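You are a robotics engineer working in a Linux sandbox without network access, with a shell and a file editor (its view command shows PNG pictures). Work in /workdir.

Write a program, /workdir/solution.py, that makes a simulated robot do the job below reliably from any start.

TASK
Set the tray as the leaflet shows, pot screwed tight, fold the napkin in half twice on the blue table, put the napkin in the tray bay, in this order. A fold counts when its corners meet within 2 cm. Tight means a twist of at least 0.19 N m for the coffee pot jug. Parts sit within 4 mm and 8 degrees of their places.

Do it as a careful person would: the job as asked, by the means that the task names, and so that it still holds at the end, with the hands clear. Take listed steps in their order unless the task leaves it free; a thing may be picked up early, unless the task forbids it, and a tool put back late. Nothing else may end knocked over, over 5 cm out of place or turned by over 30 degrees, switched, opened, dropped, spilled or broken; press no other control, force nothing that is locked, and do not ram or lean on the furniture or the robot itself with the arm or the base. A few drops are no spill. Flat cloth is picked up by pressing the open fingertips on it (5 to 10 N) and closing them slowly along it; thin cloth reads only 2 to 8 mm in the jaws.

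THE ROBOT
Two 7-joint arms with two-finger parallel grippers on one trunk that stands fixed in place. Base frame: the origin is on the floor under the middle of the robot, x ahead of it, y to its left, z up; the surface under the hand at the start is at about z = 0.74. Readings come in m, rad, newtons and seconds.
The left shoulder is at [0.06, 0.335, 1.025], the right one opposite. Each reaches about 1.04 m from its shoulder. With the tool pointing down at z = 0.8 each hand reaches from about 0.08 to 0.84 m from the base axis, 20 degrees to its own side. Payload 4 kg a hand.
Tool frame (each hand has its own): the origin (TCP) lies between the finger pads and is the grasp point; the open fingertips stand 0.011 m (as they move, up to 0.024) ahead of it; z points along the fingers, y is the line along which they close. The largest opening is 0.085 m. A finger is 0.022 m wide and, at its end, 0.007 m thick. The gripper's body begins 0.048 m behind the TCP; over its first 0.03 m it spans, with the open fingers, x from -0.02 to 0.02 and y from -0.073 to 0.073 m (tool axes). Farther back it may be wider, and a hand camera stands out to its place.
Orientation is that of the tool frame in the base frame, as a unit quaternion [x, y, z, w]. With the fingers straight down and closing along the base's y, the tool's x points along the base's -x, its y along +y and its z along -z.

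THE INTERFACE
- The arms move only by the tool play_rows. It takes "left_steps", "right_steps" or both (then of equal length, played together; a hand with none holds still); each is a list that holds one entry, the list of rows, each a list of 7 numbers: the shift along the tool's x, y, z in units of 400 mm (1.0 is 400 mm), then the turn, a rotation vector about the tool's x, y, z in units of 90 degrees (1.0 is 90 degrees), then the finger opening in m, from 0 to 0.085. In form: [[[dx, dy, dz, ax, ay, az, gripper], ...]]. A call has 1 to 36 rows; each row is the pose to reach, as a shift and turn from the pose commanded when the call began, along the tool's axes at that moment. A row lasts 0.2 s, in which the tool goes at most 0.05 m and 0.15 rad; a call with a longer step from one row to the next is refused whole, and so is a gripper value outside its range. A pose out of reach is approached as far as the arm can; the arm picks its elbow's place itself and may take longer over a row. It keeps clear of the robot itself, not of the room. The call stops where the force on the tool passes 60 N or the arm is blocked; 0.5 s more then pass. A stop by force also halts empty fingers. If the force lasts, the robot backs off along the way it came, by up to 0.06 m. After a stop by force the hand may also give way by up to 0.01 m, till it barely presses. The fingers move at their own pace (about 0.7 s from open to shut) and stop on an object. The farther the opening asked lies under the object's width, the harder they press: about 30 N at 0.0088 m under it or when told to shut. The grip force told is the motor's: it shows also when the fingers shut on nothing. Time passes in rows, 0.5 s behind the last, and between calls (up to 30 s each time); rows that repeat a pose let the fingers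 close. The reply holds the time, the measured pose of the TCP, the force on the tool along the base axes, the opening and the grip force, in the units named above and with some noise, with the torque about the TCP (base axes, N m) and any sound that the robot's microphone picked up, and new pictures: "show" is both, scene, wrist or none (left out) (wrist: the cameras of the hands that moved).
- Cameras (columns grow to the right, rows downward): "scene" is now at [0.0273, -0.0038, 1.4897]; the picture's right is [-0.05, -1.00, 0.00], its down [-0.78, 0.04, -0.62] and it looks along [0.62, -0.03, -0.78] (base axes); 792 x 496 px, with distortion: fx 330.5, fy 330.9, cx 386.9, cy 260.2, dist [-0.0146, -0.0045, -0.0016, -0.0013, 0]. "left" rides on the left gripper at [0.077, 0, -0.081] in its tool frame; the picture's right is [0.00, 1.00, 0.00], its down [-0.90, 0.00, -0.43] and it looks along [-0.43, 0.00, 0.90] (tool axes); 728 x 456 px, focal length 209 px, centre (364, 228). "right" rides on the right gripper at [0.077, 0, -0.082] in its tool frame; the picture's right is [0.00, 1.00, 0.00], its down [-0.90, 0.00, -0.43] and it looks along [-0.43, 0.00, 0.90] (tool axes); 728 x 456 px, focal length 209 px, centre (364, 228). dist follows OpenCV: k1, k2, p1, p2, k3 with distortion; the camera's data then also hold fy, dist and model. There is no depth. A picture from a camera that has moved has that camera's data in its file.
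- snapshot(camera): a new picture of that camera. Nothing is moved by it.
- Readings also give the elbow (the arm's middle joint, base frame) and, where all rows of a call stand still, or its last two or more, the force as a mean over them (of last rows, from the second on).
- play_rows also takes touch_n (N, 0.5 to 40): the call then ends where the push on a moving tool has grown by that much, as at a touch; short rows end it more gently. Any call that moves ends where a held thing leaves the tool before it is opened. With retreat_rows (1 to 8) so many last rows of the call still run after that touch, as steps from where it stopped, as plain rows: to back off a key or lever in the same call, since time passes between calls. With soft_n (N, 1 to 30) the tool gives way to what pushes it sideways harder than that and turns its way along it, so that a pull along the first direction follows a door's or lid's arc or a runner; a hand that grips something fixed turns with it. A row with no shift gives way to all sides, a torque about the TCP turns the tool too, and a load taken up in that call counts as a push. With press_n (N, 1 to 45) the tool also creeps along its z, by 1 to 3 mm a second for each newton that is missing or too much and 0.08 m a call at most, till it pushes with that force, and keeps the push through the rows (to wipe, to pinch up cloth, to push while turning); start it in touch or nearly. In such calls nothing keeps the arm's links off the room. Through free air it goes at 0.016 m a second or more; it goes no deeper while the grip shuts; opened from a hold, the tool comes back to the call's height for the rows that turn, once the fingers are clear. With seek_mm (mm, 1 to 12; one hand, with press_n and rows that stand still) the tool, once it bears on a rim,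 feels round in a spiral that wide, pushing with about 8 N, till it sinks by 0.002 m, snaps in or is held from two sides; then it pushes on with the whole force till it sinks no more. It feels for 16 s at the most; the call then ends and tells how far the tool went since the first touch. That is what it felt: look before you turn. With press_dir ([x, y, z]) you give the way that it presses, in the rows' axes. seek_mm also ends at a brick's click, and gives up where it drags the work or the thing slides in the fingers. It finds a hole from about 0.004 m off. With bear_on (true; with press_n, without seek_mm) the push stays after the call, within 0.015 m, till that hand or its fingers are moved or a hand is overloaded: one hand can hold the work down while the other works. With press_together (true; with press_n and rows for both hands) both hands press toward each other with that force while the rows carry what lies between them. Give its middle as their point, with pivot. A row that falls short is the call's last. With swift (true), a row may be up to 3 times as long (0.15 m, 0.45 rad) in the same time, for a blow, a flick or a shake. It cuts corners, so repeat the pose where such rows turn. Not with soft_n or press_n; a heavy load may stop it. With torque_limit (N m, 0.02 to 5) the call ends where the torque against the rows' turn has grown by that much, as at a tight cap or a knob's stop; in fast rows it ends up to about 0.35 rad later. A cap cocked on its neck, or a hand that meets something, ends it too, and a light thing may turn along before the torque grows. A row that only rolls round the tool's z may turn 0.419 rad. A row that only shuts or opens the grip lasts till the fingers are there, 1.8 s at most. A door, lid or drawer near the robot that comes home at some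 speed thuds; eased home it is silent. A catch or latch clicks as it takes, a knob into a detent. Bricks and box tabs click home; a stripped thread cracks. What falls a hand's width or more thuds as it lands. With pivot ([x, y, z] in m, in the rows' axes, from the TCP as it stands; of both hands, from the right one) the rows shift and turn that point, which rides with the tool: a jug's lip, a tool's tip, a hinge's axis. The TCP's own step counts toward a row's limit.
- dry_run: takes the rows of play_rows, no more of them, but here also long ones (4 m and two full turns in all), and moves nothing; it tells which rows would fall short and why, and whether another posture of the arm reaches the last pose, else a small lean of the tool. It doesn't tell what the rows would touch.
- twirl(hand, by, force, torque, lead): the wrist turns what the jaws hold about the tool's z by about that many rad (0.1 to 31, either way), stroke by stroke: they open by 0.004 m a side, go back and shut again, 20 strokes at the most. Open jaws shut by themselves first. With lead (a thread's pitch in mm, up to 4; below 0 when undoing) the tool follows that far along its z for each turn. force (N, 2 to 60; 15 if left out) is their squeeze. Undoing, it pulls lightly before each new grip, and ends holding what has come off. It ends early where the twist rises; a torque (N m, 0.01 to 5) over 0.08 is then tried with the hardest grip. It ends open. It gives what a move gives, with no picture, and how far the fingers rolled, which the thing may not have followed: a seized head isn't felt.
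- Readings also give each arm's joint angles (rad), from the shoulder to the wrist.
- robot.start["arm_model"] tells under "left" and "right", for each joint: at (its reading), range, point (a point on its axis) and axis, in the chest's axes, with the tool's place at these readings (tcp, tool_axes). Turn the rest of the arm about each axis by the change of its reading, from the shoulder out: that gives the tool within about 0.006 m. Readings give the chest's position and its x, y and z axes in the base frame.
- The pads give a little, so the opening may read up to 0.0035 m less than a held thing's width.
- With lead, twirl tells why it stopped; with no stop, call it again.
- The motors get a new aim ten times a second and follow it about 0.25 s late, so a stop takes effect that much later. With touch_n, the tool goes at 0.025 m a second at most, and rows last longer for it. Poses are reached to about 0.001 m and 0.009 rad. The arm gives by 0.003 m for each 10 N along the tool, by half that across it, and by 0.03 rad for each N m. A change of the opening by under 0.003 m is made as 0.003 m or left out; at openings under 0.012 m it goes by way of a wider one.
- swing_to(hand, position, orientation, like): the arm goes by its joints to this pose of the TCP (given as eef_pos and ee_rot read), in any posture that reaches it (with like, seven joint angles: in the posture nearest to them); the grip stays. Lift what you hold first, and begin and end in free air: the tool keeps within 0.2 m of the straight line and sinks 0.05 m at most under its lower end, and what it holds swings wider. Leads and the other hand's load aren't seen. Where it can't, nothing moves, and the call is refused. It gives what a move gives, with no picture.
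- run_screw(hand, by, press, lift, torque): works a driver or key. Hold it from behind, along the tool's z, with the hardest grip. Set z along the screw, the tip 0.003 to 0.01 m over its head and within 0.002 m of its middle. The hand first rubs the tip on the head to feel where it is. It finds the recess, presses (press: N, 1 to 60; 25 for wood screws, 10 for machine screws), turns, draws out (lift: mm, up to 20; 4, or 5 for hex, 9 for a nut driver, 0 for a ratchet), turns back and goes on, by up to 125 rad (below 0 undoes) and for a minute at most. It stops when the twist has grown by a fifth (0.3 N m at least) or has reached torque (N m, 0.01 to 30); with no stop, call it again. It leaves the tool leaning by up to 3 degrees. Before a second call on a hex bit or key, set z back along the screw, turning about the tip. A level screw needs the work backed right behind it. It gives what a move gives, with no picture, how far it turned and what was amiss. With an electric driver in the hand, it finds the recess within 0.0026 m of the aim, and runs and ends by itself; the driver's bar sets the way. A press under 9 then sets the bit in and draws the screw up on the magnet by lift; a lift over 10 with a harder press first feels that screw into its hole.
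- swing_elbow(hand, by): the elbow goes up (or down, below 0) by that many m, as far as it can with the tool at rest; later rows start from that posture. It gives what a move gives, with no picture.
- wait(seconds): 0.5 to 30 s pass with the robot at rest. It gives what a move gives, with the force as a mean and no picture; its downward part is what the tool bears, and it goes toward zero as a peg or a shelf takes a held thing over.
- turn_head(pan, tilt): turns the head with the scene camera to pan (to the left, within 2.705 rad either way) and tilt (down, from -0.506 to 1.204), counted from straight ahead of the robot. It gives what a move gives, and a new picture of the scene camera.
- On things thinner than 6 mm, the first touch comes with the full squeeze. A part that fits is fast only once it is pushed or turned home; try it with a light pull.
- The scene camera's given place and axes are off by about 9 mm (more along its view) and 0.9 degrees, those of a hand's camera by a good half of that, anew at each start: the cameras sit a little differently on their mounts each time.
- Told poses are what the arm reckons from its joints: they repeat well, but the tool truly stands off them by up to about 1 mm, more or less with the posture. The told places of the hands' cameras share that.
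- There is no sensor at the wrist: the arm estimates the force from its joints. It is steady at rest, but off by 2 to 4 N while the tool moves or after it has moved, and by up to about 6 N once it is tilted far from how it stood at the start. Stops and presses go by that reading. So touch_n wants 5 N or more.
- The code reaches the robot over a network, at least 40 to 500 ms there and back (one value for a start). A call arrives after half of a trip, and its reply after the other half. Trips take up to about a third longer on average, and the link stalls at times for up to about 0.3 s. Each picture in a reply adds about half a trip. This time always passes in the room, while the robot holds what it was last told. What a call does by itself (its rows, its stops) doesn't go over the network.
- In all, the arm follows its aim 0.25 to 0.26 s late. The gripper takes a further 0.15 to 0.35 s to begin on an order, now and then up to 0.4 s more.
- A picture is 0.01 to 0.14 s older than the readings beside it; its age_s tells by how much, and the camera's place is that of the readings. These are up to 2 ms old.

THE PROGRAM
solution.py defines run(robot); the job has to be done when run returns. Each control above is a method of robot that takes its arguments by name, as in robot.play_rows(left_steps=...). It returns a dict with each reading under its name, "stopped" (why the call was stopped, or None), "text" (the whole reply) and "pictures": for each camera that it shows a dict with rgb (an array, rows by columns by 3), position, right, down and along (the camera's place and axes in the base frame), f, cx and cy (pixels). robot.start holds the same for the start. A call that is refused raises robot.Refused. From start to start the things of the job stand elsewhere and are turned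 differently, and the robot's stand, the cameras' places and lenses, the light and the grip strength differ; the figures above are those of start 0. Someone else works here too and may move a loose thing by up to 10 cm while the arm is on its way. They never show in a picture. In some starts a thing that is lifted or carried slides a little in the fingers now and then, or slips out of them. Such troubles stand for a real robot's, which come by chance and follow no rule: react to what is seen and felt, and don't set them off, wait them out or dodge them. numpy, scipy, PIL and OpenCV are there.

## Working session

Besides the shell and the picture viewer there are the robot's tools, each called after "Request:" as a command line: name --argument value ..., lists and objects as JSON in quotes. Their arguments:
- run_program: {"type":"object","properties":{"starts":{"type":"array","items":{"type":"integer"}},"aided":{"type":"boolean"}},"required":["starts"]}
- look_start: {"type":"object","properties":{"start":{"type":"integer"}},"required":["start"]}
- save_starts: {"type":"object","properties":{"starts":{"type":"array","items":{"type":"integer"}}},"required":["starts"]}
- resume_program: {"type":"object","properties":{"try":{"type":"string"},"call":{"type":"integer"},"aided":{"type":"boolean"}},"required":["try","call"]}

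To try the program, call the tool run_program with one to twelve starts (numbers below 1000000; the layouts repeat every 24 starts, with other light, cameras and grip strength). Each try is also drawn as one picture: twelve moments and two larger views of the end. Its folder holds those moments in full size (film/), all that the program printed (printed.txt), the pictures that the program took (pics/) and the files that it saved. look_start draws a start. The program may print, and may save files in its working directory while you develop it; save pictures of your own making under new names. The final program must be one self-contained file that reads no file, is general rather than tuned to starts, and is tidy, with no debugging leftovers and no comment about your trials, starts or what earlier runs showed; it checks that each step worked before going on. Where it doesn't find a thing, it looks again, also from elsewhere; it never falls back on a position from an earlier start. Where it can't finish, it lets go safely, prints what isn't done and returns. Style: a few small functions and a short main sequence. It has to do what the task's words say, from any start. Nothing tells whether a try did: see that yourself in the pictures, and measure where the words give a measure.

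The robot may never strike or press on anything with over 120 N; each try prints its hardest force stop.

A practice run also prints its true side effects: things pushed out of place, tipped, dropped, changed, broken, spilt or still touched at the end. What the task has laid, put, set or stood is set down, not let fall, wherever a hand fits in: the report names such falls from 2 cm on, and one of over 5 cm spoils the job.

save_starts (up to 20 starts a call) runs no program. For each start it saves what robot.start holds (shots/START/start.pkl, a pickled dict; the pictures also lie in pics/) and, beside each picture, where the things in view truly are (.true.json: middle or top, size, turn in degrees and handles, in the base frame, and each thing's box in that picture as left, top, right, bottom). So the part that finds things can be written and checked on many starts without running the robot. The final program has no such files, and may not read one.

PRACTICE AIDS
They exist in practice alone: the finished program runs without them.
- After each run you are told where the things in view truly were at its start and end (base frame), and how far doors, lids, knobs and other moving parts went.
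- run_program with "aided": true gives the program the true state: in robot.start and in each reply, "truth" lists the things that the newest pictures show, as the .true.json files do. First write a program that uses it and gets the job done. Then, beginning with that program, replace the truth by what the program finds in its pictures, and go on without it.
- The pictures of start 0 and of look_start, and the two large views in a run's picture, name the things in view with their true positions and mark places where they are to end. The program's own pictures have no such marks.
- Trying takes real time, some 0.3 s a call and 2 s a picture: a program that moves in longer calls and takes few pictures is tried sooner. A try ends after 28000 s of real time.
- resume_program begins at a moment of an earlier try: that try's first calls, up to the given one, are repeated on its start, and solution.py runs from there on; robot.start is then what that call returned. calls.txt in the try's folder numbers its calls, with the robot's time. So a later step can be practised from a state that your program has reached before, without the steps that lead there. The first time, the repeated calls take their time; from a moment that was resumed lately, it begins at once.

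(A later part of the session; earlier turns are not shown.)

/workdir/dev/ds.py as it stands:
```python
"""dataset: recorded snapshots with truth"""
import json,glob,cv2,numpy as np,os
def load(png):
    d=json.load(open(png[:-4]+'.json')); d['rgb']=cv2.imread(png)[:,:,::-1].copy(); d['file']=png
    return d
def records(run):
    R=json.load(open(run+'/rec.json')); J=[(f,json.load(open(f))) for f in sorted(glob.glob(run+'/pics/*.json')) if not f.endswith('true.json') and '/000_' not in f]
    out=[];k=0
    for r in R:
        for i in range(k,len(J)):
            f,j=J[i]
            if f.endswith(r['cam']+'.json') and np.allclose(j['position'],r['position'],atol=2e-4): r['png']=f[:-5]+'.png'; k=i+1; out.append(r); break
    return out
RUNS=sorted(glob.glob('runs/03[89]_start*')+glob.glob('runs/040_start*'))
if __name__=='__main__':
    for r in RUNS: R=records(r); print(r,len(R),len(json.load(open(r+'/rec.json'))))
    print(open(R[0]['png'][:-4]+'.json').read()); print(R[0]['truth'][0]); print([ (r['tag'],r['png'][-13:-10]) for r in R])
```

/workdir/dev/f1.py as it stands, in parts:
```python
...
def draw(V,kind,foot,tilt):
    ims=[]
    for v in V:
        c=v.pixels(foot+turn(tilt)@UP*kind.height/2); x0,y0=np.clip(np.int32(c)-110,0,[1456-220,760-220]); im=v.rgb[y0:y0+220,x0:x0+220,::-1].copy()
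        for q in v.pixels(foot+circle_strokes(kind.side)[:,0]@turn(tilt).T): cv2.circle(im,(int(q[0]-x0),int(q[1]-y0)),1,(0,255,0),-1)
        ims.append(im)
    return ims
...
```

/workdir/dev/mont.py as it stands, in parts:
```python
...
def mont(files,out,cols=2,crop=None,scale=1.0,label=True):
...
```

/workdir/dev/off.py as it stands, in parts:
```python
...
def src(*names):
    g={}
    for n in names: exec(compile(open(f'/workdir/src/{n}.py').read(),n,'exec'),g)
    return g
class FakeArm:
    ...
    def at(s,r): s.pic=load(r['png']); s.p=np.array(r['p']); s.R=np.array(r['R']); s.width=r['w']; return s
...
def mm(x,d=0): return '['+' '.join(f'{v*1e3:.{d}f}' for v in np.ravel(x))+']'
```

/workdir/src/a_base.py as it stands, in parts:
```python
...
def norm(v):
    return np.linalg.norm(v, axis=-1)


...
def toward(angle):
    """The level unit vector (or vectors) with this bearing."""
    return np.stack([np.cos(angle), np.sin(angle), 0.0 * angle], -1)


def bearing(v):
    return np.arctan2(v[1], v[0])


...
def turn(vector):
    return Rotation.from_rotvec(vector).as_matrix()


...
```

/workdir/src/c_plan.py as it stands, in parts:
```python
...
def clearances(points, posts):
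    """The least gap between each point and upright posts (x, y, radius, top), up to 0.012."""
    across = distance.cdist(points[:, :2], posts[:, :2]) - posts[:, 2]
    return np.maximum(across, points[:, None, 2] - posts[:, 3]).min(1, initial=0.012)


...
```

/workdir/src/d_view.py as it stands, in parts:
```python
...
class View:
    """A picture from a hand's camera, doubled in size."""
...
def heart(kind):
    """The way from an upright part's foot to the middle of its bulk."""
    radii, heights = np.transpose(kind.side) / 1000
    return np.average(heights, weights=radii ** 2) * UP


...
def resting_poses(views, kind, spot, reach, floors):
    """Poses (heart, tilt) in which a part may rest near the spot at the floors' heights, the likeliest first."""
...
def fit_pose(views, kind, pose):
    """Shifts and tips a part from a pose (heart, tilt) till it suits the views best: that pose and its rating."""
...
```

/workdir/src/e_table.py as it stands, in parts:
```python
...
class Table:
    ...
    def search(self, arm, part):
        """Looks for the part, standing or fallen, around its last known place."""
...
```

View /workdir/v/m.png

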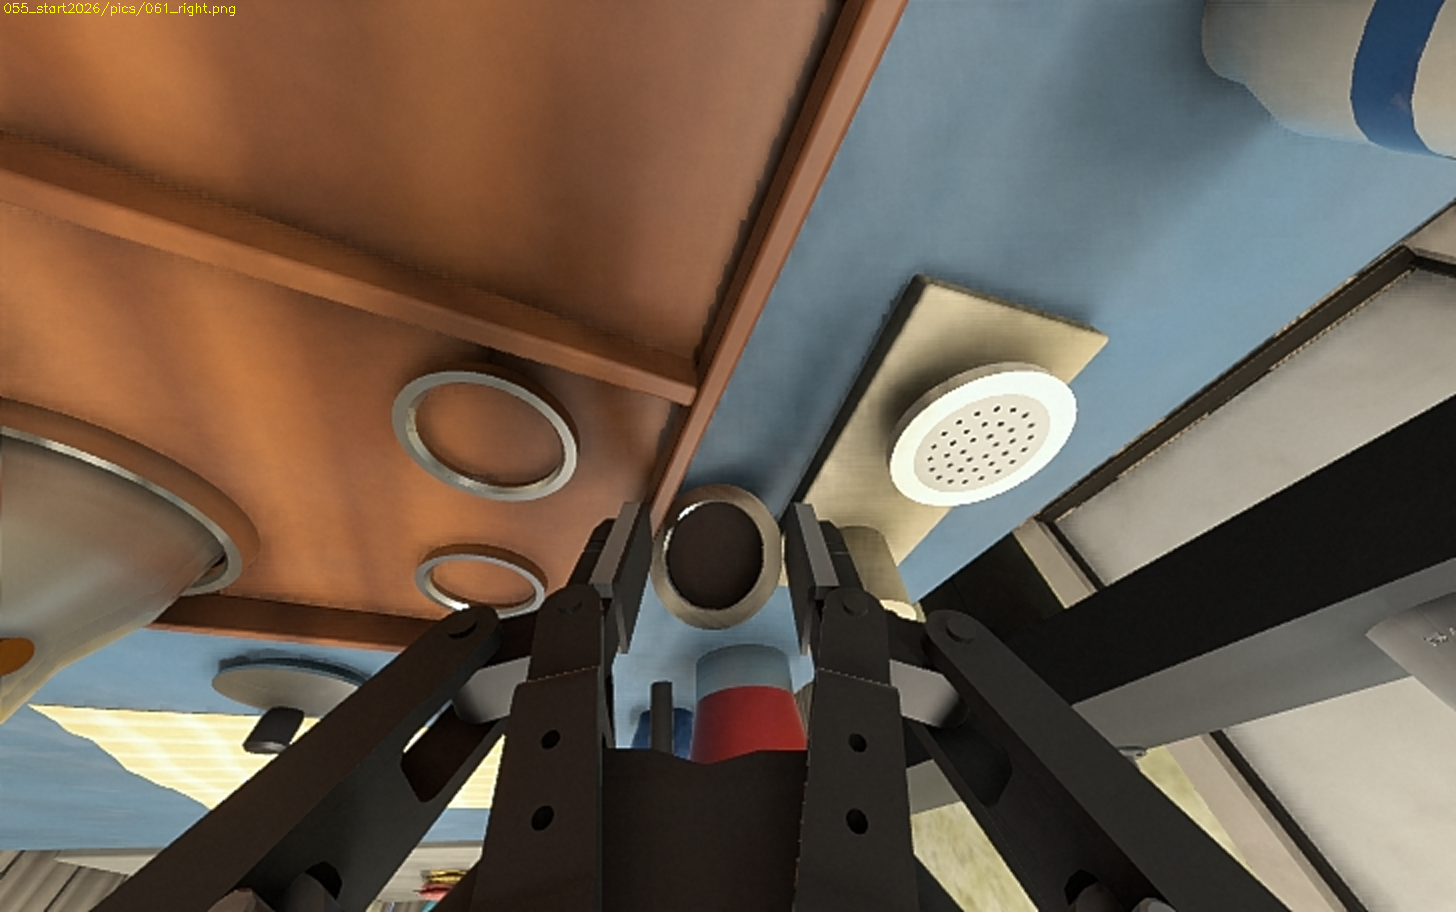

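```bash
cd /workdir; cat src/g_napkin.py; cat runs/0{49,50,53}_*/log.txt | grep ' grip ' | python -c "
import sys,re,collections
d=collections.defaultdict(list)
for l in sys.stdin:
    m=re.search(r'grip (.*) lean .* w (\S+) (\w+)',l); d[m[1]].append((round(float(m[2])*1e3,1),m[3][0]))
for k,v in d.items(): print(k,' '.join(f'{a}{b if b==\"F\" else \"\"}' for a,b in sorted(v)))
"
```

```text
# ---------------------------------------------------------------- the napkin

def napkin_corners(views, middle, height):
    """The far left, near left, near right and far right corners of the napkin's outline; None if it does not show."""
    cells = lattice(level(middle, TABLE + height), (0.36, 0.36, 0), 0.0015)[:, :, 0]
    yellow = np.any([(tints @ [0.3, -1, -1] > 0.25) & (tints[..., 2] < -0.5)
                     for tints in (view.tints(cells) for view in views)], 0)
    cloth = cells[largest_patch(ndimage.binary_closing(ndimage.binary_opening(yellow), np.ones((13, 13))))]
    if len(cloth) < 3000:
        return None
    heading = wrap(np.radians(cv2.minAreaRect(np.float32(cloth[:, :2]))[2]), np.pi / 2)
    corners = []
    for ways in toward(heading + np.pi / 2 * np.add.outer(range(4), [0, 1])):
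        spans = cloth @ ways.T
        near = abs(spans - spans[spans.sum(1).argmax()]).max(1) < 0.025
        corners.append((spans[near].max(0) + 0.0005) @ ways)
    return np.array(corners)


def find_napkin(arms, middle, height=0.002):
    """The napkin's corners as these hands see them, from where they are or else from farther off."""
    for _ in range(3):
        corners = napkin_corners([View(arm) for arm in arms], middle, height)
        if corners is not None:
            return corners
        move({arm: [(arm.p + 0.05 * UP - 0.03 * X, arm.R, arm.grip)] for arm in arms})
    raise Failed("the napkin is not to be seen")


def by_tips(tips, axes, grips):
    """The tool's poses that put its fingertips at these places, with the same or as many axes and openings."""
    tips = np.reshape(tips, (-1, 3))
    axes, grips = np.broadcast_to(axes, (len(tips), 3, 3)), np.broadcast_to(grips, len(tips))
    return [(tip - R[:, 2] * tip_reach(grip), R, grip) for tip, R, grip in zip(tips, axes, grips)]


def slide_napkin(arm, table, corners, goal):
    """Presses the open fingertips on the flat napkin and draws it to the goal, square to the table."""
    middle, yaw = corners.mean(0), bearing(corners[0] + corners[3] - corners[1] - corners[2])
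    lead = 0.11 * unit(goal - middle)
    R = facing(wrap(bearing(lead) + 0.8, np.pi) - 0.8, 0)
    travel(arm, *by_tips(middle + lead + 0.79 * UP, R, OPEN)[0], table.posts())
    arm.go(arm.p - (arm.tip[2] - 0.745) * UP, step=0.02)
    move({arm: [(arm.p, arm.R, OPEN)] * 3}, press_n=5)
    shares = line(0, 1, 30)
    spins = turn(-yaw * np.outer(shares, UP))
    tips = middle + np.outer(shares, goal - middle) + spins @ (arm.tip - middle)
    move({arm: by_tips(tips, spins @ arm.R, OPEN)}, press_n=5)
    arm.go(arm.p + 0.05 * UP)


def pinch(spots):
    """Pinches up flat cloth with both hands at once. True if both hold it."""
    for rises in ([0.035], [0.022, 0.012, 0.003, 0.001, 0]):
        move({arm: by_tips(spot + np.outer(np.add(rises, 0.742 + 0.011 * abs(R[2, 0])), UP), R, 0.042)
              for arm, (spot, R) in spots.items()})
    widths = [0.042] * 3 + [*line(0.042, 0.012, 9)] + [0.0] * 2
    move({arm: [(arm.p, arm.R, width) for width in widths] for arm in spots}, press_n=7)
    log('pinch', np.array([arm.width for arm in spots]))
    return all(0.001 < arm.width < 0.007 for arm in spots)


def hoist(arms, shift, spin, count):
    """Lifts held cloth, straight up at first."""
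    shares = line(0, 1, count)[:, None]
    move({arm: by_tips(arm.tip + shift * shares ** [2, 2, 1], turn(spin * shares) @ arm.R, 0) for arm in arms})


def lay(arms, way, hang, floor, last):
    """Lays down cloth that hangs so far from the hands, drawing it out along the way, to the height `last`."""
    first = arms[0].tip[2] - floor
    curve = np.r_[line([0, first], [0.01, hang + 0.008], 2), line([0.01, hang + 0.008], [0.055, hang - 0.016], 5),
                  line([0.055, hang - 0.016], [sweep_of(hang, last), last], 12)]
    move({arm: by_tips(level(arm.tip, floor) + curve @ [way, UP], arm.R, 0) for arm in arms})


def sweep_of(hang, last):
    return 0.055 + 1.12 * (hang - 0.016 - last)


def let_go(arms, opening=0.024):
    """Opens the fingers a little and draws them off the cloth."""
    poses = {}
    for arm in arms:
        back = arm.tip - 0.035 * arm.R[:, 2]
        tips = [*[arm.tip] * 4, *line(arm.tip, back, 3), back + 0.06 * UP - 0.03 * X]
        poses[arm] = by_tips(tips, arm.R, [0.012, 0.018] + [opening] * 6)
    move(poses)


def sideways(heading, side, lean=0.6):
    """Tool axes with the fingers tipped toward the heading, one under the other, and the camera to that side."""
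    return frame(toward(heading + side * np.pi / 2), lean * toward(heading))


def scoop(arm, edge, y, heading, side, layers):
    """Grips all the layers of cloth that hang over the table's edge at this y, with one finger under them."""
    way, R = toward(heading), sideways(heading, side)
    across = R[:, 1] * np.sign(R[2, 1])
    under = np.array([edge - 0.002 - 0.011 * abs(way[1]), y, TABLE])
    out, low, high, half = under - 0.045 * way, -0.03 * UP, 0.005 * UP, across * OPEN / 2
    move({arm: by_tips(out + 0.02 * UP + half, R, OPEN)})
    for further in (0.002, 0.007, 0.012):
        bite = under + high + (0.002 * layers + further) * way
        tips = np.r_[line(arm.tip - half, out + low, 3), line(out + low, under + low, 3),
                     line(under + low, under + high, 5), line(under + high, bite, 3)]
        move({arm: by_tips(tips + half, R, OPEN)})
        widths = np.r_[np.linspace(0.075, 0.012, 8), 0, 0]
        move({arm: by_tips(bite + np.outer([OPEN, *widths[:-1]], across / 2), R, widths)})
        log('scooped', np.array([arm.width]))
        if 0.0007 * layers < arm.width < 0.008:
            return
        widths = line(0.003, OPEN, 8)
        move({arm: by_tips(bite + np.outer(widths, across / 2), R, widths) + by_tips(under + high + half, R, OPEN)})
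    raise Failed("the napkin's corners could not be gripped")


def pat(arm, spot, R):
    """Presses the folded napkin flat near its corners, lightly and with closed fingertips."""
    move({arm: by_tips([spot + 0.06 * UP, spot + 0.02 * UP], R, 0)})
    move({arm: by_tips(spot + 0.003 * UP, R, 0)}, step=0.006)
    arm.go(press_n=4)
    log('pat', arm.tip - spot, arm.force)
    arm.go(arm.p + 0.04 * UP, step=0.01)


def check_size(corners, depth, width, what):
    sides = norm(corners - np.roll(corners, -1, 0))
    if abs(sides - [depth, width] * 2).max() > 0.035:
        raise Failed(what)


def flip(ends):
    """Turns the held end of the strip over, each hand rolling half a turn on its way to its end (tip, axes)."""
    rows, poses = np.arange(1, 37)[:, None], {}
    marks = [0, 3, 12, 25, 28, 34, 36]
    roll, gone = np.interp(rows, [0, 25], [0, np.pi]), np.interp(rows, marks, [0, 0.07, 0.24, 0.45, 0.62, 0.96, 1])
    rise = np.interp(rows, marks, [0, 0.04, 0.075, 0.095, 0.095, 0.02, 0])
    for arm, (tip, R) in ends.items():
        axis = arm.R[:, 2] * np.sign(arm.R[0, 2])
        rest = turn_between(turn(np.pi * axis) @ arm.R, R)
        tips = arm.tip + (tip - arm.tip) * gone + rise * UP - arm.side * 0.008 * np.sin(roll) * X
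        poses[arm] = by_tips(tips, turn(rest * gone) @ turn(roll * axis) @ arm.R, 0)
    return move(poses, swivel=0.149)


def edge_pinches(left, right, corners):
    """Where and how the hands pinch the middles of the napkin's left and right edges."""
    a, b = corners[:2].mean(0), corners[2:].mean(0)
    along = unit(a - b)
    near = 0.0012 * np.cross(UP, along)
    return {left: (a - 0.016 * along + near, frame(-along, 0 * X)),
            right: (b + 0.016 * along + near, frame(along, 0.2 * along))}


def take_napkin(left, right, table, goal):
    """Pinches the flat napkin at both ends of its middle line, first drawing it nearer if need be."""
    corners = table.napkin
    for arm, place in ((left, [0.5, 0.4, 1.02]), (right, [0.48, -0.08, 1.02])):
        travel(arm, np.array(place), facing(-0.8 * arm.side, 0.1), OPEN, table.posts())
        arm.swing(arm.p, facing(-1.5 * arm.side, 0.1), POSTURE[:6] + [0.8])
    for _ in range(6):
        corners = find_napkin([left, right], corners.mean(0)); check('flat', corners)
        spots = edge_pinches(left, right, corners)
        hovers = {arm: by_tips(spot + 0.87 * UP, R, 0.042) for arm, (spot, R) in spots.items()}
        poses = [(arm, p - drop * UP, R) for arm, [(p, R, _)] in hovers.items() for drop in (0, 0.11)]
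        if not all(arm.reaches(p, R) and clearances(p + hand_points(0.042) @ R.T, table.posts()).min() > 0.008
                   for arm, p, R in poses):
            slide_napkin(left, table, corners, goal)
            left.go(level(goal, 1.0) + 0.15 * Y, frame(-Y, 0 * X))
            continue
        for arm, [pose] in hovers.items():
            travel(arm, *pose, table.posts())
        corners = find_napkin([left, right], corners.mean(0)); check('hover', corners)
        if pinch(edge_pinches(left, right, corners)):
            return
        let_go([left, right], 0.042)
    raise Failed("the napkin could not be pinched up")


def fold_first(left, right, spine):
    """Lifts the napkin by its middle line and lays it down doubled, with the fold's middle at `spine`."""
    arms, span = (left, right), left.tip - right.tip
    hoist(arms, 0.1 * UP - 0.03 * X, 0 * X, 5)
    square = turn(0.15 * Y) @ turn((np.pi / 2 - bearing(span)) * UP)
    start = spine - sweep_of(0.129, 0.008) * X + 0.912 * UP
    move({arm: by_tips(start + arm.side * norm(span) / 2 * Y, square @ arm.R, 0) for arm in arms}, step=0.025)
    lay(arms, X, 0.129, TABLE, 0.008)
    let_go([right])
    move({left: by_tips(left.tip, frame(-Y, -0.5 * X), 0)}, swivel=0.08)


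def fold_second(left, right, table, spine):
    """Turns the strip's left end over onto its right end: the left hand has the fold, the right takes the corners."""
    ends = []
    for aside in (-0.205, 0.065):
        right.go(level(spine, 0.88) - 0.115 * X + aside * Y, frame(Y, 0.25 * Y))
        ends.append(find_napkin([right], spine, 0.001))
    _, held, lying, _ = corners = np.r_[ends[1][:2], ends[0][2:]]; check('strip', corners)
    check_size(corners, 0.14, 0.303, "the napkin's first fold has gone awry")
    slant = np.interp(table.edge, [0.37, 0.455], [0.25, 0.03])
    right.swing(level(spine, 0.87) - 0.16 * X, sideways(slant, -1), like=[0.7, 1.1, -0.9, 1.5, 1.7, 1.1, 2.7])
    scoop(right, table.edge, held[1] - 0.017, slant, -1, 2)
    across = unit(held - lying)
    ahead, heading = np.cross(across, UP), 2 * bearing(across) - np.pi - slant

    def mirrored(tip, further, beyond, height):
        way = 2 * (tip - (held + lying) / 2) @ across + beyond
        return level(tip - way * across + further * ahead, TABLE + height)

    flip({left: (mirrored(left.tip, -0.001, 0.005, 0.016), frame(across, -0.25 * ahead)),
          right: (mirrored(right.tip, 0.003, -0.001, 0.014), sideways(heading, 1))})
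    log('flipped', np.array([left.width, right.width]))
    aside = [*[right.tip] * 4, *line(right.tip, right.tip - 0.035 * across + 0.003 * UP, 5)]
    move({left: by_tips([left.tip] * 9, left.R, [0.012, 0.018] + [0.024] * 7), right: by_tips(aside, right.R, 0.012)})
    let_go([left, right])
    left.go(np.array([0.55, 0.4, 0.95]))
    pat(right, np.array([table.edge + 0.018, lying[1] + 0.025, TABLE]), frame(Y, 0 * X))
    right.go(level(lying, 0.92) + 0.05 * X, frame(Y, 0.25 * Y))
    corners = find_napkin([right], lying); check('square', corners)
    check_size(corners, 0.145, 0.145, "the napkin's second fold has gone awry")
    return corners


def put_in_bay(arm, table):
    """Takes the folded napkin by its four corners and lays it in the tray's bay."""
    corners = table.napkin
    heading = bearing(corners[0] - corners[2])
    way, bay = toward(heading), level(table.bay())
    arm.swing(corners[2] - 0.02 * way + 0.86 * UP, sideways(heading, 1), like=[0.1, 1.25, -1.2, 2.3, 2.2, 1.2, -0.3])
    scoop(arm, table.edge, corners[2, 1] + 0.018, heading, 1, 4)
    hoist([arm], 0.27 * UP + 0.12 * way, 0.18 * np.cross(UP, way), 14)
    way, R = toward(table.heading + np.pi / 4), sideways(table.heading + np.pi / 4, 1, 0.42)
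    start = bay + (sweep_of(0.19, 0.014) - 0.073) * way + 0.97 * UP
    move({arm: by_tips([table.edge + 0.04, bay[1], 1.0], R, 0)}, step=0.03)
    move({arm: by_tips(start, R, 0)}, step=0.02)
    lay([arm], -way, 0.19, TRAY_FLOOR, 0.014)
    let_go([arm], 0.03)
    pat(arm, table.bay() - 0.07 * way, facing(0, 0.1))
    arm.go(bay - 0.07 * X + 0.95 * UP, facing(0, 0.2), OPEN)
    corners = find_napkin([arm], bay, 0.014); check('bay', corners, bay)
    if abs((corners - bay) @ turn(table.heading * UP)).max() > 0.11:
        raise Failed("the napkin does not lie within the bay")


def fold_napkin(left, right, table):
    """Folds the napkin twice, so that its corners end just over the table's front edge."""
    spine = np.array([table.edge + 0.114, max(table.tray[1] + 0.36, 0.16), 0])
    take_napkin(left, right, table, spine + 0.06 * X + 0.01 * Y)
    fold_first(left, right, spine)
    table.napkin = fold_second(left, right, table, spine)


boiler -0.8 -0.8 -0.8 -0.4 0.0 0.0 0.0 0.0 0.1 0.2 0.4 0.4 0.4 0.4 0.5 0.8 0.8 0.8 0.8 0.9
funnel -6.8 -4.8F -4.8F -4.8F -1.3 -1.2 -1.0 -0.9 -0.9 -0.8 -0.5 -0.4 -0.4 -0.4 -0.4 -0.1 -0.1 -0.1 0.0 0.0 0.0 0.0 0.0 0.0 0.0 0.1 0.1 0.4 7.2 8.8
gasket -5.3F -4.8F -4.2F -4.0 -3.6 -3.6 -3.2 -2.9 -2.8 -2.8 -2.8 -2.7 -2.7 -2.7 -2.4 -2.4 -2.4 -2.4 -2.4 -2.4 -2.4 -2.3 -2.3 -2.3 -2.3 -2.3 -2.3 -2.3 -2.1 -2.1 -2.0 -2.0 -2.0 -1.9
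jug -2.7 -2.6 -2.6 -2.6 -2.3 -2.2 -2.2 -2.2 -2.2 -1.7 -1.5 -1.5 -1.4 -1.4 -1.4 -1.4 -1.0 -1.0 -0.3 -0.3 -0.2 -0.2 -0.1 -0.1 0.0
pot lid 1.5 1.6 1.6 1.6 1.6 1.6 1.6 1.6 1.7 1.8 1.9 1.9 1.9 1.9 2.0 2.0 2.0 2.0 2.0 2.0 2.1 2.1 2.1
sugar bowl -1.6 -1.6 -1.3 -1.2 -1.2 -1.2 -1.2 -1.2 -1.2 -1.0 -0.9 -0.9 -0.8 -0.8 -0.7 -0.7 -0.4 -0.4 -0.4 -0.4 -0.4 -0.4 -0.4 -0.4 -0.4 -0.4 -0.3 -0.3
bowl lid -0.5 -0.5 -0.4 -0.4 -0.4 -0.4 -0.4 -0.4 -0.4 -0.3 -0.3 -0.1 -0.1 -0.1 0.0 0.0 0.0 0.0 0.1
cup -2.6 -2.6 -2.6 -2.6 -2.6 -2.5 -2.5 -2.2 -2.2 -2.2 -2.2 -2.2 -2.2 -1.8 -1.8 -1.8 -1.7 -1.7 -1.7 -1.7 -1.7 -1.7 -1.6 -1.5 -1.5 -1.4 -1.4 -1.4 -1.1 -1.0 -1.0 -1.0 -1.0 -0.9 -0.9 -0.9 -0.9 -0.7 -0.7 -0.6 -0.6 -0.6 -0.6 -0.6 -0.6 -0.6 -0.6 -0.5 -0.3 -0.3 -0.2 -0.2 -0.2 -0.2 -0.2 -0.2 -0.2 0.0 0.0
```

```bash
cd /workdir; cat dev/off.py; echo ------; cat dev/f5.py; echo -----; cat runs/052_start2026/pics/049_right.json; cat dev/sub.py; ls runs | tr '\n' ' ' | tail -c 1500
```

```text
"""offline harness: runs src code on recorded pictures"""
import sys,pickle; sys.path.insert(0,'/workdir/dev')
from ds import *; from mont import mont
def src(*names):
    g={}
    for n in names: exec(compile(open(f'/workdir/src/{n}.py').read(),n,'exec'),g)
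    return g
class FakeArm:
    def __init__(s,name): s.name=name; s.shift,s.twist=np.zeros((2,3)); s.robot=s; s.side=1 if name=='left' else -1
    def snapshot(s,camera): return {'pictures':{camera:s.pic}}
    def at(s,r): s.pic=load(r['png']); s.p=np.array(r['p']); s.R=np.array(r['R']); s.width=r['w']; return s
NAMES={'coffee pot boiler':'boiler','coffee funnel':'funnel','filter gasket':'gasket','coffee pot jug':'jug','coffee pot lid':'pot lid','blue sugar bowl':'sugar bowl','sugar bowl lid':'bowl lid','demitasse':'cup'}
def tfoot(t):
    p=np.array(t['centre'])-[0,0,t['size'][2]/2]; a=np.radians(t['yaw'])
    return p-0.010*np.array([np.cos(a),np.sin(a),0]) if 'jug' in t['name'] else p
def tparts(r): return [(NAMES[t['name']],tfoot(t),t) for t in r['truth'] if t['name'] in NAMES]
def arms(run):
    A={n:FakeArm(n) for n in('left','right')}
    f=run+'/cal.pkl'
    if os.path.exists(f):
        for n,m in pickle.load(open(f,'rb')).items(): A[n].shift,A[n].twist=m
    return A
def mm(x,d=0): return '['+' '.join(f'{v*1e3:.{d}f}' for v in np.ravel(x))+']'
------
from f3 import *
cnt=0
for tag,m,rs,C,others in samples():
    cnt+=1
    if cnt%2!=int(sys.argv[1]) or (sys.argv[2:] and m['kind'] not in sys.argv[2:]): continue
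    if m['truth']['tilt']<7 and m['attempt']==1: continue
    V=views_of(rs); k=KN[m['kind']]; t0=time.time(); L=[]
    calls=[]
    def la(*a):
        calls.append(1)
        if len(calls)>1: raise Failed()
        return V
    G['look_around']=la; G['log']=lambda *a:L.append(a); G['LAST']={'truth':[]}
    T=Table.__new__(Table); T.posts=lambda:0; T.stand=Part(STAND,level(others[-1],.74)); p=Part(k,level(m['spot'],.81)); O={}
    for r in rs:
        for n,f,t in tparts(r):
            if norm(t['centre']-C)>.002: O[n,round(f[0],2)]=Part(KN[n],f)
    T.parts=[p,*O.values()]
    try: T.search(None,p); ok=True
    except Failed: ok=False
    pose=L[0][3]; e=err(k,pose[:3]-turn(pose[3:])@heart(k),pose[3:],m)
    print(tag,k.name,m['truth']['tilt'],'OK' if e[0]<5 and abs(e[1])<12 else 'BAD','acc' if ok else 'REJ',f'{L[0][2]:.2f} {e[0]:.0f}/{e[1]:.0f}',f"h{np.degrees(wrap(p.handle-np.radians(m['truth']['yaw']))):.0f}" if p.handle is not None else '',flush=True)
-----
{"position": [0.5473, -0.3538, 1.021], "right": [0.1674, -0.9859, -0.0012], "down": [-0.8889, -0.1515, 0.4325], "along": [-0.4265, -0.0713, -0.9016], "f": 208.6, "cx": 364.0, "cy": 228.0, "age_s": 0.127}def sub(f,*pairs):
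    s=open(f'/workdir/src/{f}.py').read()
    for a,b in zip(pairs[::2],pairs[1::2]):
        assert s.count(a)==1,(f,a,s.count(a)); s=s.replace(a,b)
    open(f'/workdir/src/{f}.py','w').write(s)
def swap(f,start,end,new):
    s=open(f'/workdir/src/{f}.py').read(); a=s.index(start); b=s.index(end,a+1) if end else len(s)
    open(f'/workdir/src/{f}.py','w').write(s[:a]+new+s[b:])
art27 037_start29 037_start3 037_start43 037_start5 037_start51 037_start53 037_start67 037_start91 038_start0 038_start10 038_start13 038_start2 039_start0 039_start10 039_start13 039_start2 039_start3 039_start9 040_start1 040_start11 040_start12 040_start14 040_start15 040_start16 040_start17 040_start4 040_start5 040_start6 040_start7 040_start8 041_start100 041_start101 041_start96 041_start97 041_start98 041_start99 042_start106 042_start115 042_start123 042_start125 043_start139 043_start147 043_start149 043_start163 043_start173 043_start187 044_start139 044_start147 044_start149 044_start163 044_start173 044_start187 045_start139 045_start147 045_start149 045_start163 045_start173 045_start187 045_start197 045_start211 046_start48 046_start49 046_start50 046_start52 046_start54 046_start55 046_start56 046_start57 047_start243 047_start245 047_start250 047_start258 047_start267 047_start269 047_start274 047_start282 048_start60 048_start61 048_start62 048_start63 048_start64 048_start65 049_start1010 049_start1011 049_start1012 049_start1017 049_start1024 049_start1026 049_start1029 049_start1030 050_start1032 050_start1033 050_start1037 050_start1038 050_start1039 050_start1040 050_start1043 050_start1044 051_start1035 051_start1042 051_start1050 051_start1051 051_start1061 051_start1066 051_start1075 051_start1085 052_start2016 052_start2019 052_start2021 052_start2026 052_start2029 052_start2034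 052_start2035 052_start2038 053_start2026 054_start2026 055_start2026 
```

```bash
cd /workdir; cat dev/ds.py | head -40; echo ----; cat dev/f3.py; cat > dev/r1.py <<'E'
"""replay the search of a run without rec.json"""
from off import *
G=src('a_base','b_kinds','c_plan','d_view','e_table','f_tray'); globals().update({k:v for k,v in G.items() if k[0]!='_' and k not in('arms',)})
run='/workdir/runs/052_start2026'; ref=records('/workdir/runs/053_start2026')
r0=[r for r in ref if r['cam']=='right'][3]; pic=load(r0['png'])
ax=lambda pic:np.column_stack([pic[k] for k in('right','down','along')])
M=ax(pic).T@np.array(r0['R']); off=np.array(r0['R']).T@(np.array(pic['position'])-r0['p'])
A=FakeArm('right'); A.shift,A.twist=map(np.array,[r for r in ref if r['cam']=='right'][-1]['cal'])
def V(n,w=.085):
    f=f'{run}/pics/{n}_right.png'; pic=load(f); R=Rotation.from_matrix(ax(pic)@M).as_matrix()
    return View(A.at(dict(png=f,p=np.array(pic['position'])-R@off,R=R,w=w)))
vs=[V(n) for n in('049','052','054')]; k=KINDS[1]
for spot in ([.5,-.26,.76],[.52,-.25,.76]):
  poses=resting_poses(vs,k,np.array(spot),.1,[TABLE,TRAY_FLOOR,TABLE,TRAY_FLOOR,.81]);found=[]
  while len(poses) and len(found)<10:
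    pose,mark=fit_pose(vs,k,poses[0]); found.append((mark,pose)); poses = poses[norm(poses[:, :3] - poses[0, :3]) + 0.02 * norm(poses[:, 3:] - poses[0, 3:]) > 0.016]
  for mark,pose in sorted(found,key=lambda f:-f[0])[:4]:
    ax_=turn(pose[3:])@UP; print(round(mark,3),'centre',mm(pose[:3]+ax_*(k.height/2-heart(k)[2])),'tilt',round(np.degrees(norm(pose[3:]))),'head',round(np.degrees(bearing(ax_))))
E
cd dev; python r1.py
```

```text
"""dataset: recorded snapshots with truth"""
import json,glob,cv2,numpy as np,os
def load(png):
    d=json.load(open(png[:-4]+'.json')); d['rgb']=cv2.imread(png)[:,:,::-1].copy(); d['file']=png
    return d
def records(run):
    R=json.load(open(run+'/rec.json')); J=[(f,json.load(open(f))) for f in sorted(glob.glob(run+'/pics/*.json')) if not f.endswith('true.json') and '/000_' not in f]
    out=[];k=0
    for r in R:
        for i in range(k,len(J)):
            f,j=J[i]
            if f.endswith(r['cam']+'.json') and np.allclose(j['position'],r['position'],atol=2e-4): r['png']=f[:-5]+'.png'; k=i+1; out.append(r); break
    return out
RUNS=sorted(glob.glob('runs/03[89]_start*')+glob.glob('runs/040_start*'))
if __name__=='__main__':
    for r in RUNS: R=records(r); print(r,len(R),len(json.load(open(r+'/rec.json'))))
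    print(open(R[0]['png'][:-4]+'.json').read()); print(R[0]['truth'][0]); print([ (r['tag'],r['png'][-13:-10]) for r in R])
----
from f1 import *
def samples():
    for run in sorted(glob.glob('runs/048_start*')):
        R=records(run); n0=len(json.load(open(run+'/rec.json'))); assert len(R)==n0
        for i,m in enumerate(json.load(open(run+'/meta.json'))):
            rs=R[m['n']:m['n']+3]; C=np.array(m['truth']['centre']); O={}
            for r in rs:
                for t in r['truth']:
                    if t['name'] in NAMES and norm(t['centre']-C)>.002: O[t['name'],round(t['centre'][0],2),round(t['centre'][1],2)]=t['centre']
            yield f'{run[-2:]}.{i}',m,rs,C,list(O.values())+[level(m['stand'],.76)]
def err(k,foot,tilt,m):
    d=foot+turn(tilt)@UP*k.height/2-m['truth']['centre']
    return max(0,norm(d)-(.010 if k.name=='jug' else 0))*1e3,np.degrees(np.arccos(turn(tilt)[2,2]))-m['truth']['tilt']
if __name__=='__main__':
  cnt=0
  for j,(tag,m,rs,C,others) in enumerate(samples()):
    if m['truth']['tilt']<7 or m['truth']['tilt']>140: continue
    cnt+=1
    if cnt%2!=int(sys.argv[1]) or (sys.argv[2:] and m['kind'] not in sys.argv[2:]): continue
    V=views_of(rs); k=KN[m['kind']]; spot=np.array(m['spot']); t0=time.time()
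    seen=sorted([s for s in sightings(V,k,spot,(.14,.14),[.74,.7455]) if norm((np.array(others)-s[1])[:,:2]).min()>.02],key=lambda s:-s[0])
    s=f"{tag} {k.name} tilt {m['truth']['tilt']} moved {norm((C-spot)[:2])*1e3:.0f} | upright {seen[0][0]:.2f} e{err(k,seen[0][1],np.zeros(3),m)[0]:.0f}"
    if m['truth']['tilt']>6:
        P=resting_poses(V,k,spot,.1,[.74,.7455],others)+[np.r_[s[1]+heart(k),0,0,0] for s in seen[:2]]
        F=sorted([(a-0.7*norm((f+turn(t)@heart(k)-spot)[:2]),f,t) for a,f,t in [fit_fallen(V,k,p) for p in P]],key=lambda f:-f[0]); E=[err(k,*f[1:],m) for f in F]; ok=[e[0]<6 and abs(e[1])<12 for e in E]
        s+=f" | {'OK ' if ok[0] else 'BAD'} "+' '.join(f"{F[i][0]:.2f}/{E[i][0]:.0f}/{E[i][1]:.0f}" for i in [0]+[i for i in range(len(F)) if ok[i]!=ok[0]][:1])+f' {time.time()-t0:.0f}s'
        i=ok.index(True) if any(ok) else 0; os.makedirs('v/f',exist_ok=True); mont(draw(V,k,*F[i][1:]),f'v/f/{tag}.png',3)
    print(s,flush=True)
0.313 centre [469 -253 758] tilt 56 head -36
0.312 centre [485 -346 758] tilt 55 head 81
0.303 centre [498 -333 763] tilt 79 head -161
0.303 centre [477 -252 763] tilt 40 head -77
0.343 centre [483 -350 760] tilt 53 head 71
0.304 centre [477 -253 762] tilt 39 head -75
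0.303 centre [505 -335 762] tilt 37 head 132
0.295 centre [471 -255 758] tilt 51 head -54
```

```bash
cd /workdir; cat dev/f1.py | head -40; cat >> dev/r1.py <<'E'
from f1 import draw
print('with others')
O=np.array([(.482,-.268,.018,.779),(.488,-.338,.023,.765),(.473,-.139,.037,.81),(.488,-.432,.025,.784)])
out=[]
for spot in ([.5,-.26,.76],[.52,-.25,.76]):
  poses=resting_poses(vs,k,np.array(spot),.1,[TABLE,TRAY_FLOOR,TABLE,TRAY_FLOOR,.81]);found=[]
  poses=poses[clearances(poses[:, :3], O) > -0.003]
  while len(poses) and len(found)<10:
    pose,mark=fit_pose(vs,k,poses[0]); found.append((mark,pose)); poses = poses[norm(poses[:, :3] - poses[0, :3]) + 0.02 * norm(poses[:, 3:] - poses[0, 3:]) > 0.016]
  for mark,pose in sorted(found,key=lambda f:-f[0])[:4]:
    ax_=turn(pose[3:])@UP; print(round(mark,3),'centre',mm(pose[:3]+ax_*(k.height/2-heart(k)[2])),'tilt',round(np.degrees(norm(pose[3:]))),'head',round(np.degrees(bearing(ax_))))
  pose=max(found,key=lambda f:f[0])[1]; out+=draw(vs,k,pose[:3]-turn(pose[3:])@heart(k),pose[3:])
for h in (-100,-85,-70,-55):
  t=np.radians(63)*toward(np.radians(h+90)); ax_=turn(t)@UP
  pose,mark=fit_pose(vs,k,np.r_[np.array([.521,-.257,.754])-ax_*(k.height/2-heart(k)[2]),t]);ax_=turn(pose[3:])@UP; print('true start',round(mark,3),'centre',mm(pose[:3]+ax_*(k.height/2-heart(k)[2])),'tilt',round(np.degrees(norm(pose[3:]))),'head',round(np.degrees(bearing(ax_))))
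out+=draw(vs,k,pose[:3]-turn(pose[3:])@heart(k),pose[3:])
mont(out,'/workdir/v/m.png',3)
E
rm -f v/m.png; cd dev; python r1.py | tail -13
```

```text
from off import *; import time
G=src('a_base','b_kinds','c_plan','d_view','e_table'); G['log']=lambda *a:None; globals().update(G)
KN={k.name:k for k in KINDS}
def views_of(R):
    A=FakeArm('right'); A.shift,A.twist=np.array(R[-1]['cal']); return [View(A.at(r)) for r in R]
def draw(V,kind,foot,tilt):
    ims=[]
    for v in V:
        c=v.pixels(foot+turn(tilt)@UP*kind.height/2); x0,y0=np.clip(np.int32(c)-110,0,[1456-220,760-220]); im=v.rgb[y0:y0+220,x0:x0+220,::-1].copy()
        for q in v.pixels(foot+circle_strokes(kind.side)[:,0]@turn(tilt).T): cv2.circle(im,(int(q[0]-x0),int(q[1]-y0)),1,(0,255,0),-1)
        ims.append(im)
    return ims
if __name__=='__main__':
    ims=[]
    for run,name,sl in [('runs/046_start54','cup',slice(0,3)),('runs/041_start96','pot lid',slice(0,3)),('runs/046_start54','cup',slice(0,6)),('runs/041_start96','pot lid',slice(0,6))]:
        R=[r for r in records(run) if r['tag']=='look_around'][sl]; V=views_of(R); k=KN[name]
        T=max([t for t in R[-1]['truth'] if NAMES.get(t['name'])==name],key=lambda t:t['tilt']); spot=np.array(T['centre'])+[.03,-.02,0]
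        others=[t['centre'] for t in R[-1]['truth'] if t['name'] in NAMES and t is not T]
        C=np.array(T['centre']); t0=time.time(); seen=sorted(sightings(V,k,spot,(.14,.14),[.74]),key=lambda s:-s[0])
        P=resting_poses(V,k,spot,.12,[.74,.7455],others)+[np.r_[s[1]+k.height/2*UP,0,0,0] for s in seen[:2]]; F=[fit_fallen(V,k,p) for p in P]; print([f'{f[0]:.2f}/{norm(f[1]+turn(f[2])@UP*k.height/2-C)*1e3:.0f}/{np.degrees(norm(f[2])):.0f}' for f in F]); mark,foot,tilt=max(F,key=lambda f:f[0])
        print(run,name,round(time.time()-t0),'s mark',round(mark,2),'upright',round(seen[0][0],2),mm(foot+turn(tilt)@UP*k.height/2-T['centre']),round(np.degrees(norm(tilt))),T['tilt'],'edge',np.round([rate([v],(foot+circle_strokes(k.circles)@turn(tilt).T)[None],k.grey)[0] for v in V],2))
        ims+=draw(V[:3],k,foot,tilt)
    mont(ims,'v/m.png',6)
with others
0.396 centre [525 -262 755] tilt 61 head -66
0.357 centre [477 -342 760] tilt 47 head 29
0.312 centre [485 -346 758] tilt 55 head 81
0.303 centre [498 -333 763] tilt 79 head -161
0.357 centre [477 -342 760] tilt 47 head 29
0.343 centre [483 -350 760] tilt 53 head 71
0.303 centre [498 -333 763] tilt 80 head -161
0.303 centre [505 -335 762] tilt 37 head 132
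true start 0.394 centre [525 -261 756] tilt 63 head -66
true start 0.395 centre [525 -262 756] tilt 63 head -66
true start 0.397 centre [525 -262 756] tilt 62 head -66
true start 0.395 centre [526 -262 756] tilt 63 head -66
```

View /workdir/v/m.png

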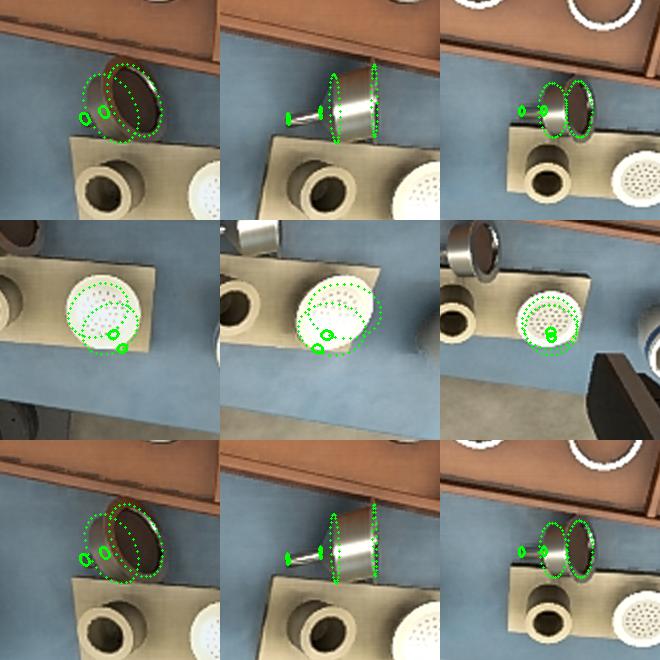

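```bash
cd /workdir; cat dev/s1.py; python dev/s1.py 049 051 053 2>&1 | cut -c1-220; cat src/y_quick.py
```

```text
import re,glob,sys,numpy as np
def grab(tags,runs):
    out=[]
    for d in runs:
        L=open(d+'/log.txt').read()
        for tag in tags:
            m=re.search(tag+r' S=\d+ x\[(.*?)\] y\[(.*?)\] z\[(.*?)\]',L)
            if m: out.append(np.array([list(map(float,g.split())) for g in m.groups()]).T); break
    return np.array(out)
runs=sorted(sum([glob.glob(f'/workdir/runs/{r}_*') for r in sys.argv[1:]],[]))
T=grab([' P1',' square'],runs); B=grab([' bay'],runs)
def S(C,dx,dy):
    C=C+np.array([[0,0,0],[0,0,0],[dx,dy,0],[dx,dy,0]]); return np.linalg.norm(C[:,:,None]-C[:,None],axis=-1).max((1,2))
print(len(T),len(B)); print('table mean',(T-T[:,:1]).mean(0).round(1).tolist()); print('bay mean',(B-B[:,:1]).mean(0).round(1).tolist())
for dx in (0,-1,-2,-3,-4):
    print(dx,*[f'| dy{dy} T {S(T,dx,dy).mean():.1f}/{np.sort(S(T,dx,dy))[-3:].mean():.1f} B {S(B,dx,dy).mean():.1f}/{np.sort(S(B,dx,dy))[-3:].mean():.1f}' for dy in (-2,-1,0,1)])
17 17
table mean [[0.0, 0.0, 0.0], [-2.6, 3.8, 4.1], [-2.5, 3.8, 7.2], [6.9, 1.9, 12.8]]
bay mean [[0.0, 0.0, 0.0], [-6.3, -2.8, 1.5], [-7.0, -3.5, 2.5], [1.4, -2.3, 7.0]]
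0 | dy-2 T 16.6/20.0 B 13.9/17.4 | dy-1 T 16.7/19.8 B 13.6/16.9 | dy0 T 16.8/19.8 B 13.5/16.7 | dy1 T 16.9/19.9 B 13.5/16.5
-1 | dy-2 T 16.3/19.4 B 13.9/17.3 | dy-1 T 16.3/19.3 B 13.6/16.7 | dy0 T 16.4/19.4 B 13.5/16.6 | dy1 T 16.6/19.8 B 13.4/16.6
-2 | dy-2 T 16.0/18.9 B 14.1/17.8 | dy-1 T 16.0/18.9 B 13.7/17.3 | dy0 T 16.1/19.3 B 13.5/16.9 | dy1 T 16.3/19.8 B 13.4/16.9
-3 | dy-2 T 15.8/18.6 B 14.5/18.4 | dy-1 T 15.8/18.9 B 14.1/17.9 | dy0 T 16.0/19.4 B 13.8/17.6 | dy1 T 16.2/19.9 B 13.6/17.5
-4 | dy-2 T 15.6/18.6 B 15.0/19.1 | dy-1 T 15.8/19.1 B 14.6/18.5 | dy0 T 15.9/19.8 B 14.2/18.4 | dy1 T 16.1/20.4 B 14.0/18.4
V = {}
_pat = pat
def probe(arm, tag):
    arm.robot.snapshot(camera=arm.name); t = [t for t in LAST['truth'] if t['name'] == 'napkin']
    if not t: return
    C = np.array(t[0]['own_corners'])[LAST['order']]; D = C - C.mean(0); S = int(1e3 * max(norm(a - b) for a in C for b in C))
    log(f"{tag} S={S} x{mm(D[:, 0])} y{mm(D[:, 1])} z{mm(C[:, 2] - TABLE)} over{mm(LAST['edge'] - C[:, 0].mean())} top {t[0]['top_z']}")
def pat(arm, spot, R):
    probe(arm, 'P0'); _pat(arm, spot, R); probe(arm, 'P1')
    if spot[2] < 0.743: _pat(arm, spot + V['second'], R); probe(arm, 'P2')
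def run(robot):
    d = dice(robot); V.update(near=[0.0005, 0.0012][d.integers(2)], second=[np.array([-0.011, -0.008, 0]), np.array([-0.011, 0.0, 0])][d.integers(2)]); print(V, end=' ')
    robot = Spy(robot); left, right = Arm(robot, 'left'), Arm(robot, 'right'); log(V)
    try:
        table = Table(left, right); LAST['edge'] = table.edge
        fold_napkin(left, right, table)
        put_in_bay(right, table)
    except Failed as e: print('FAILED', e)
```

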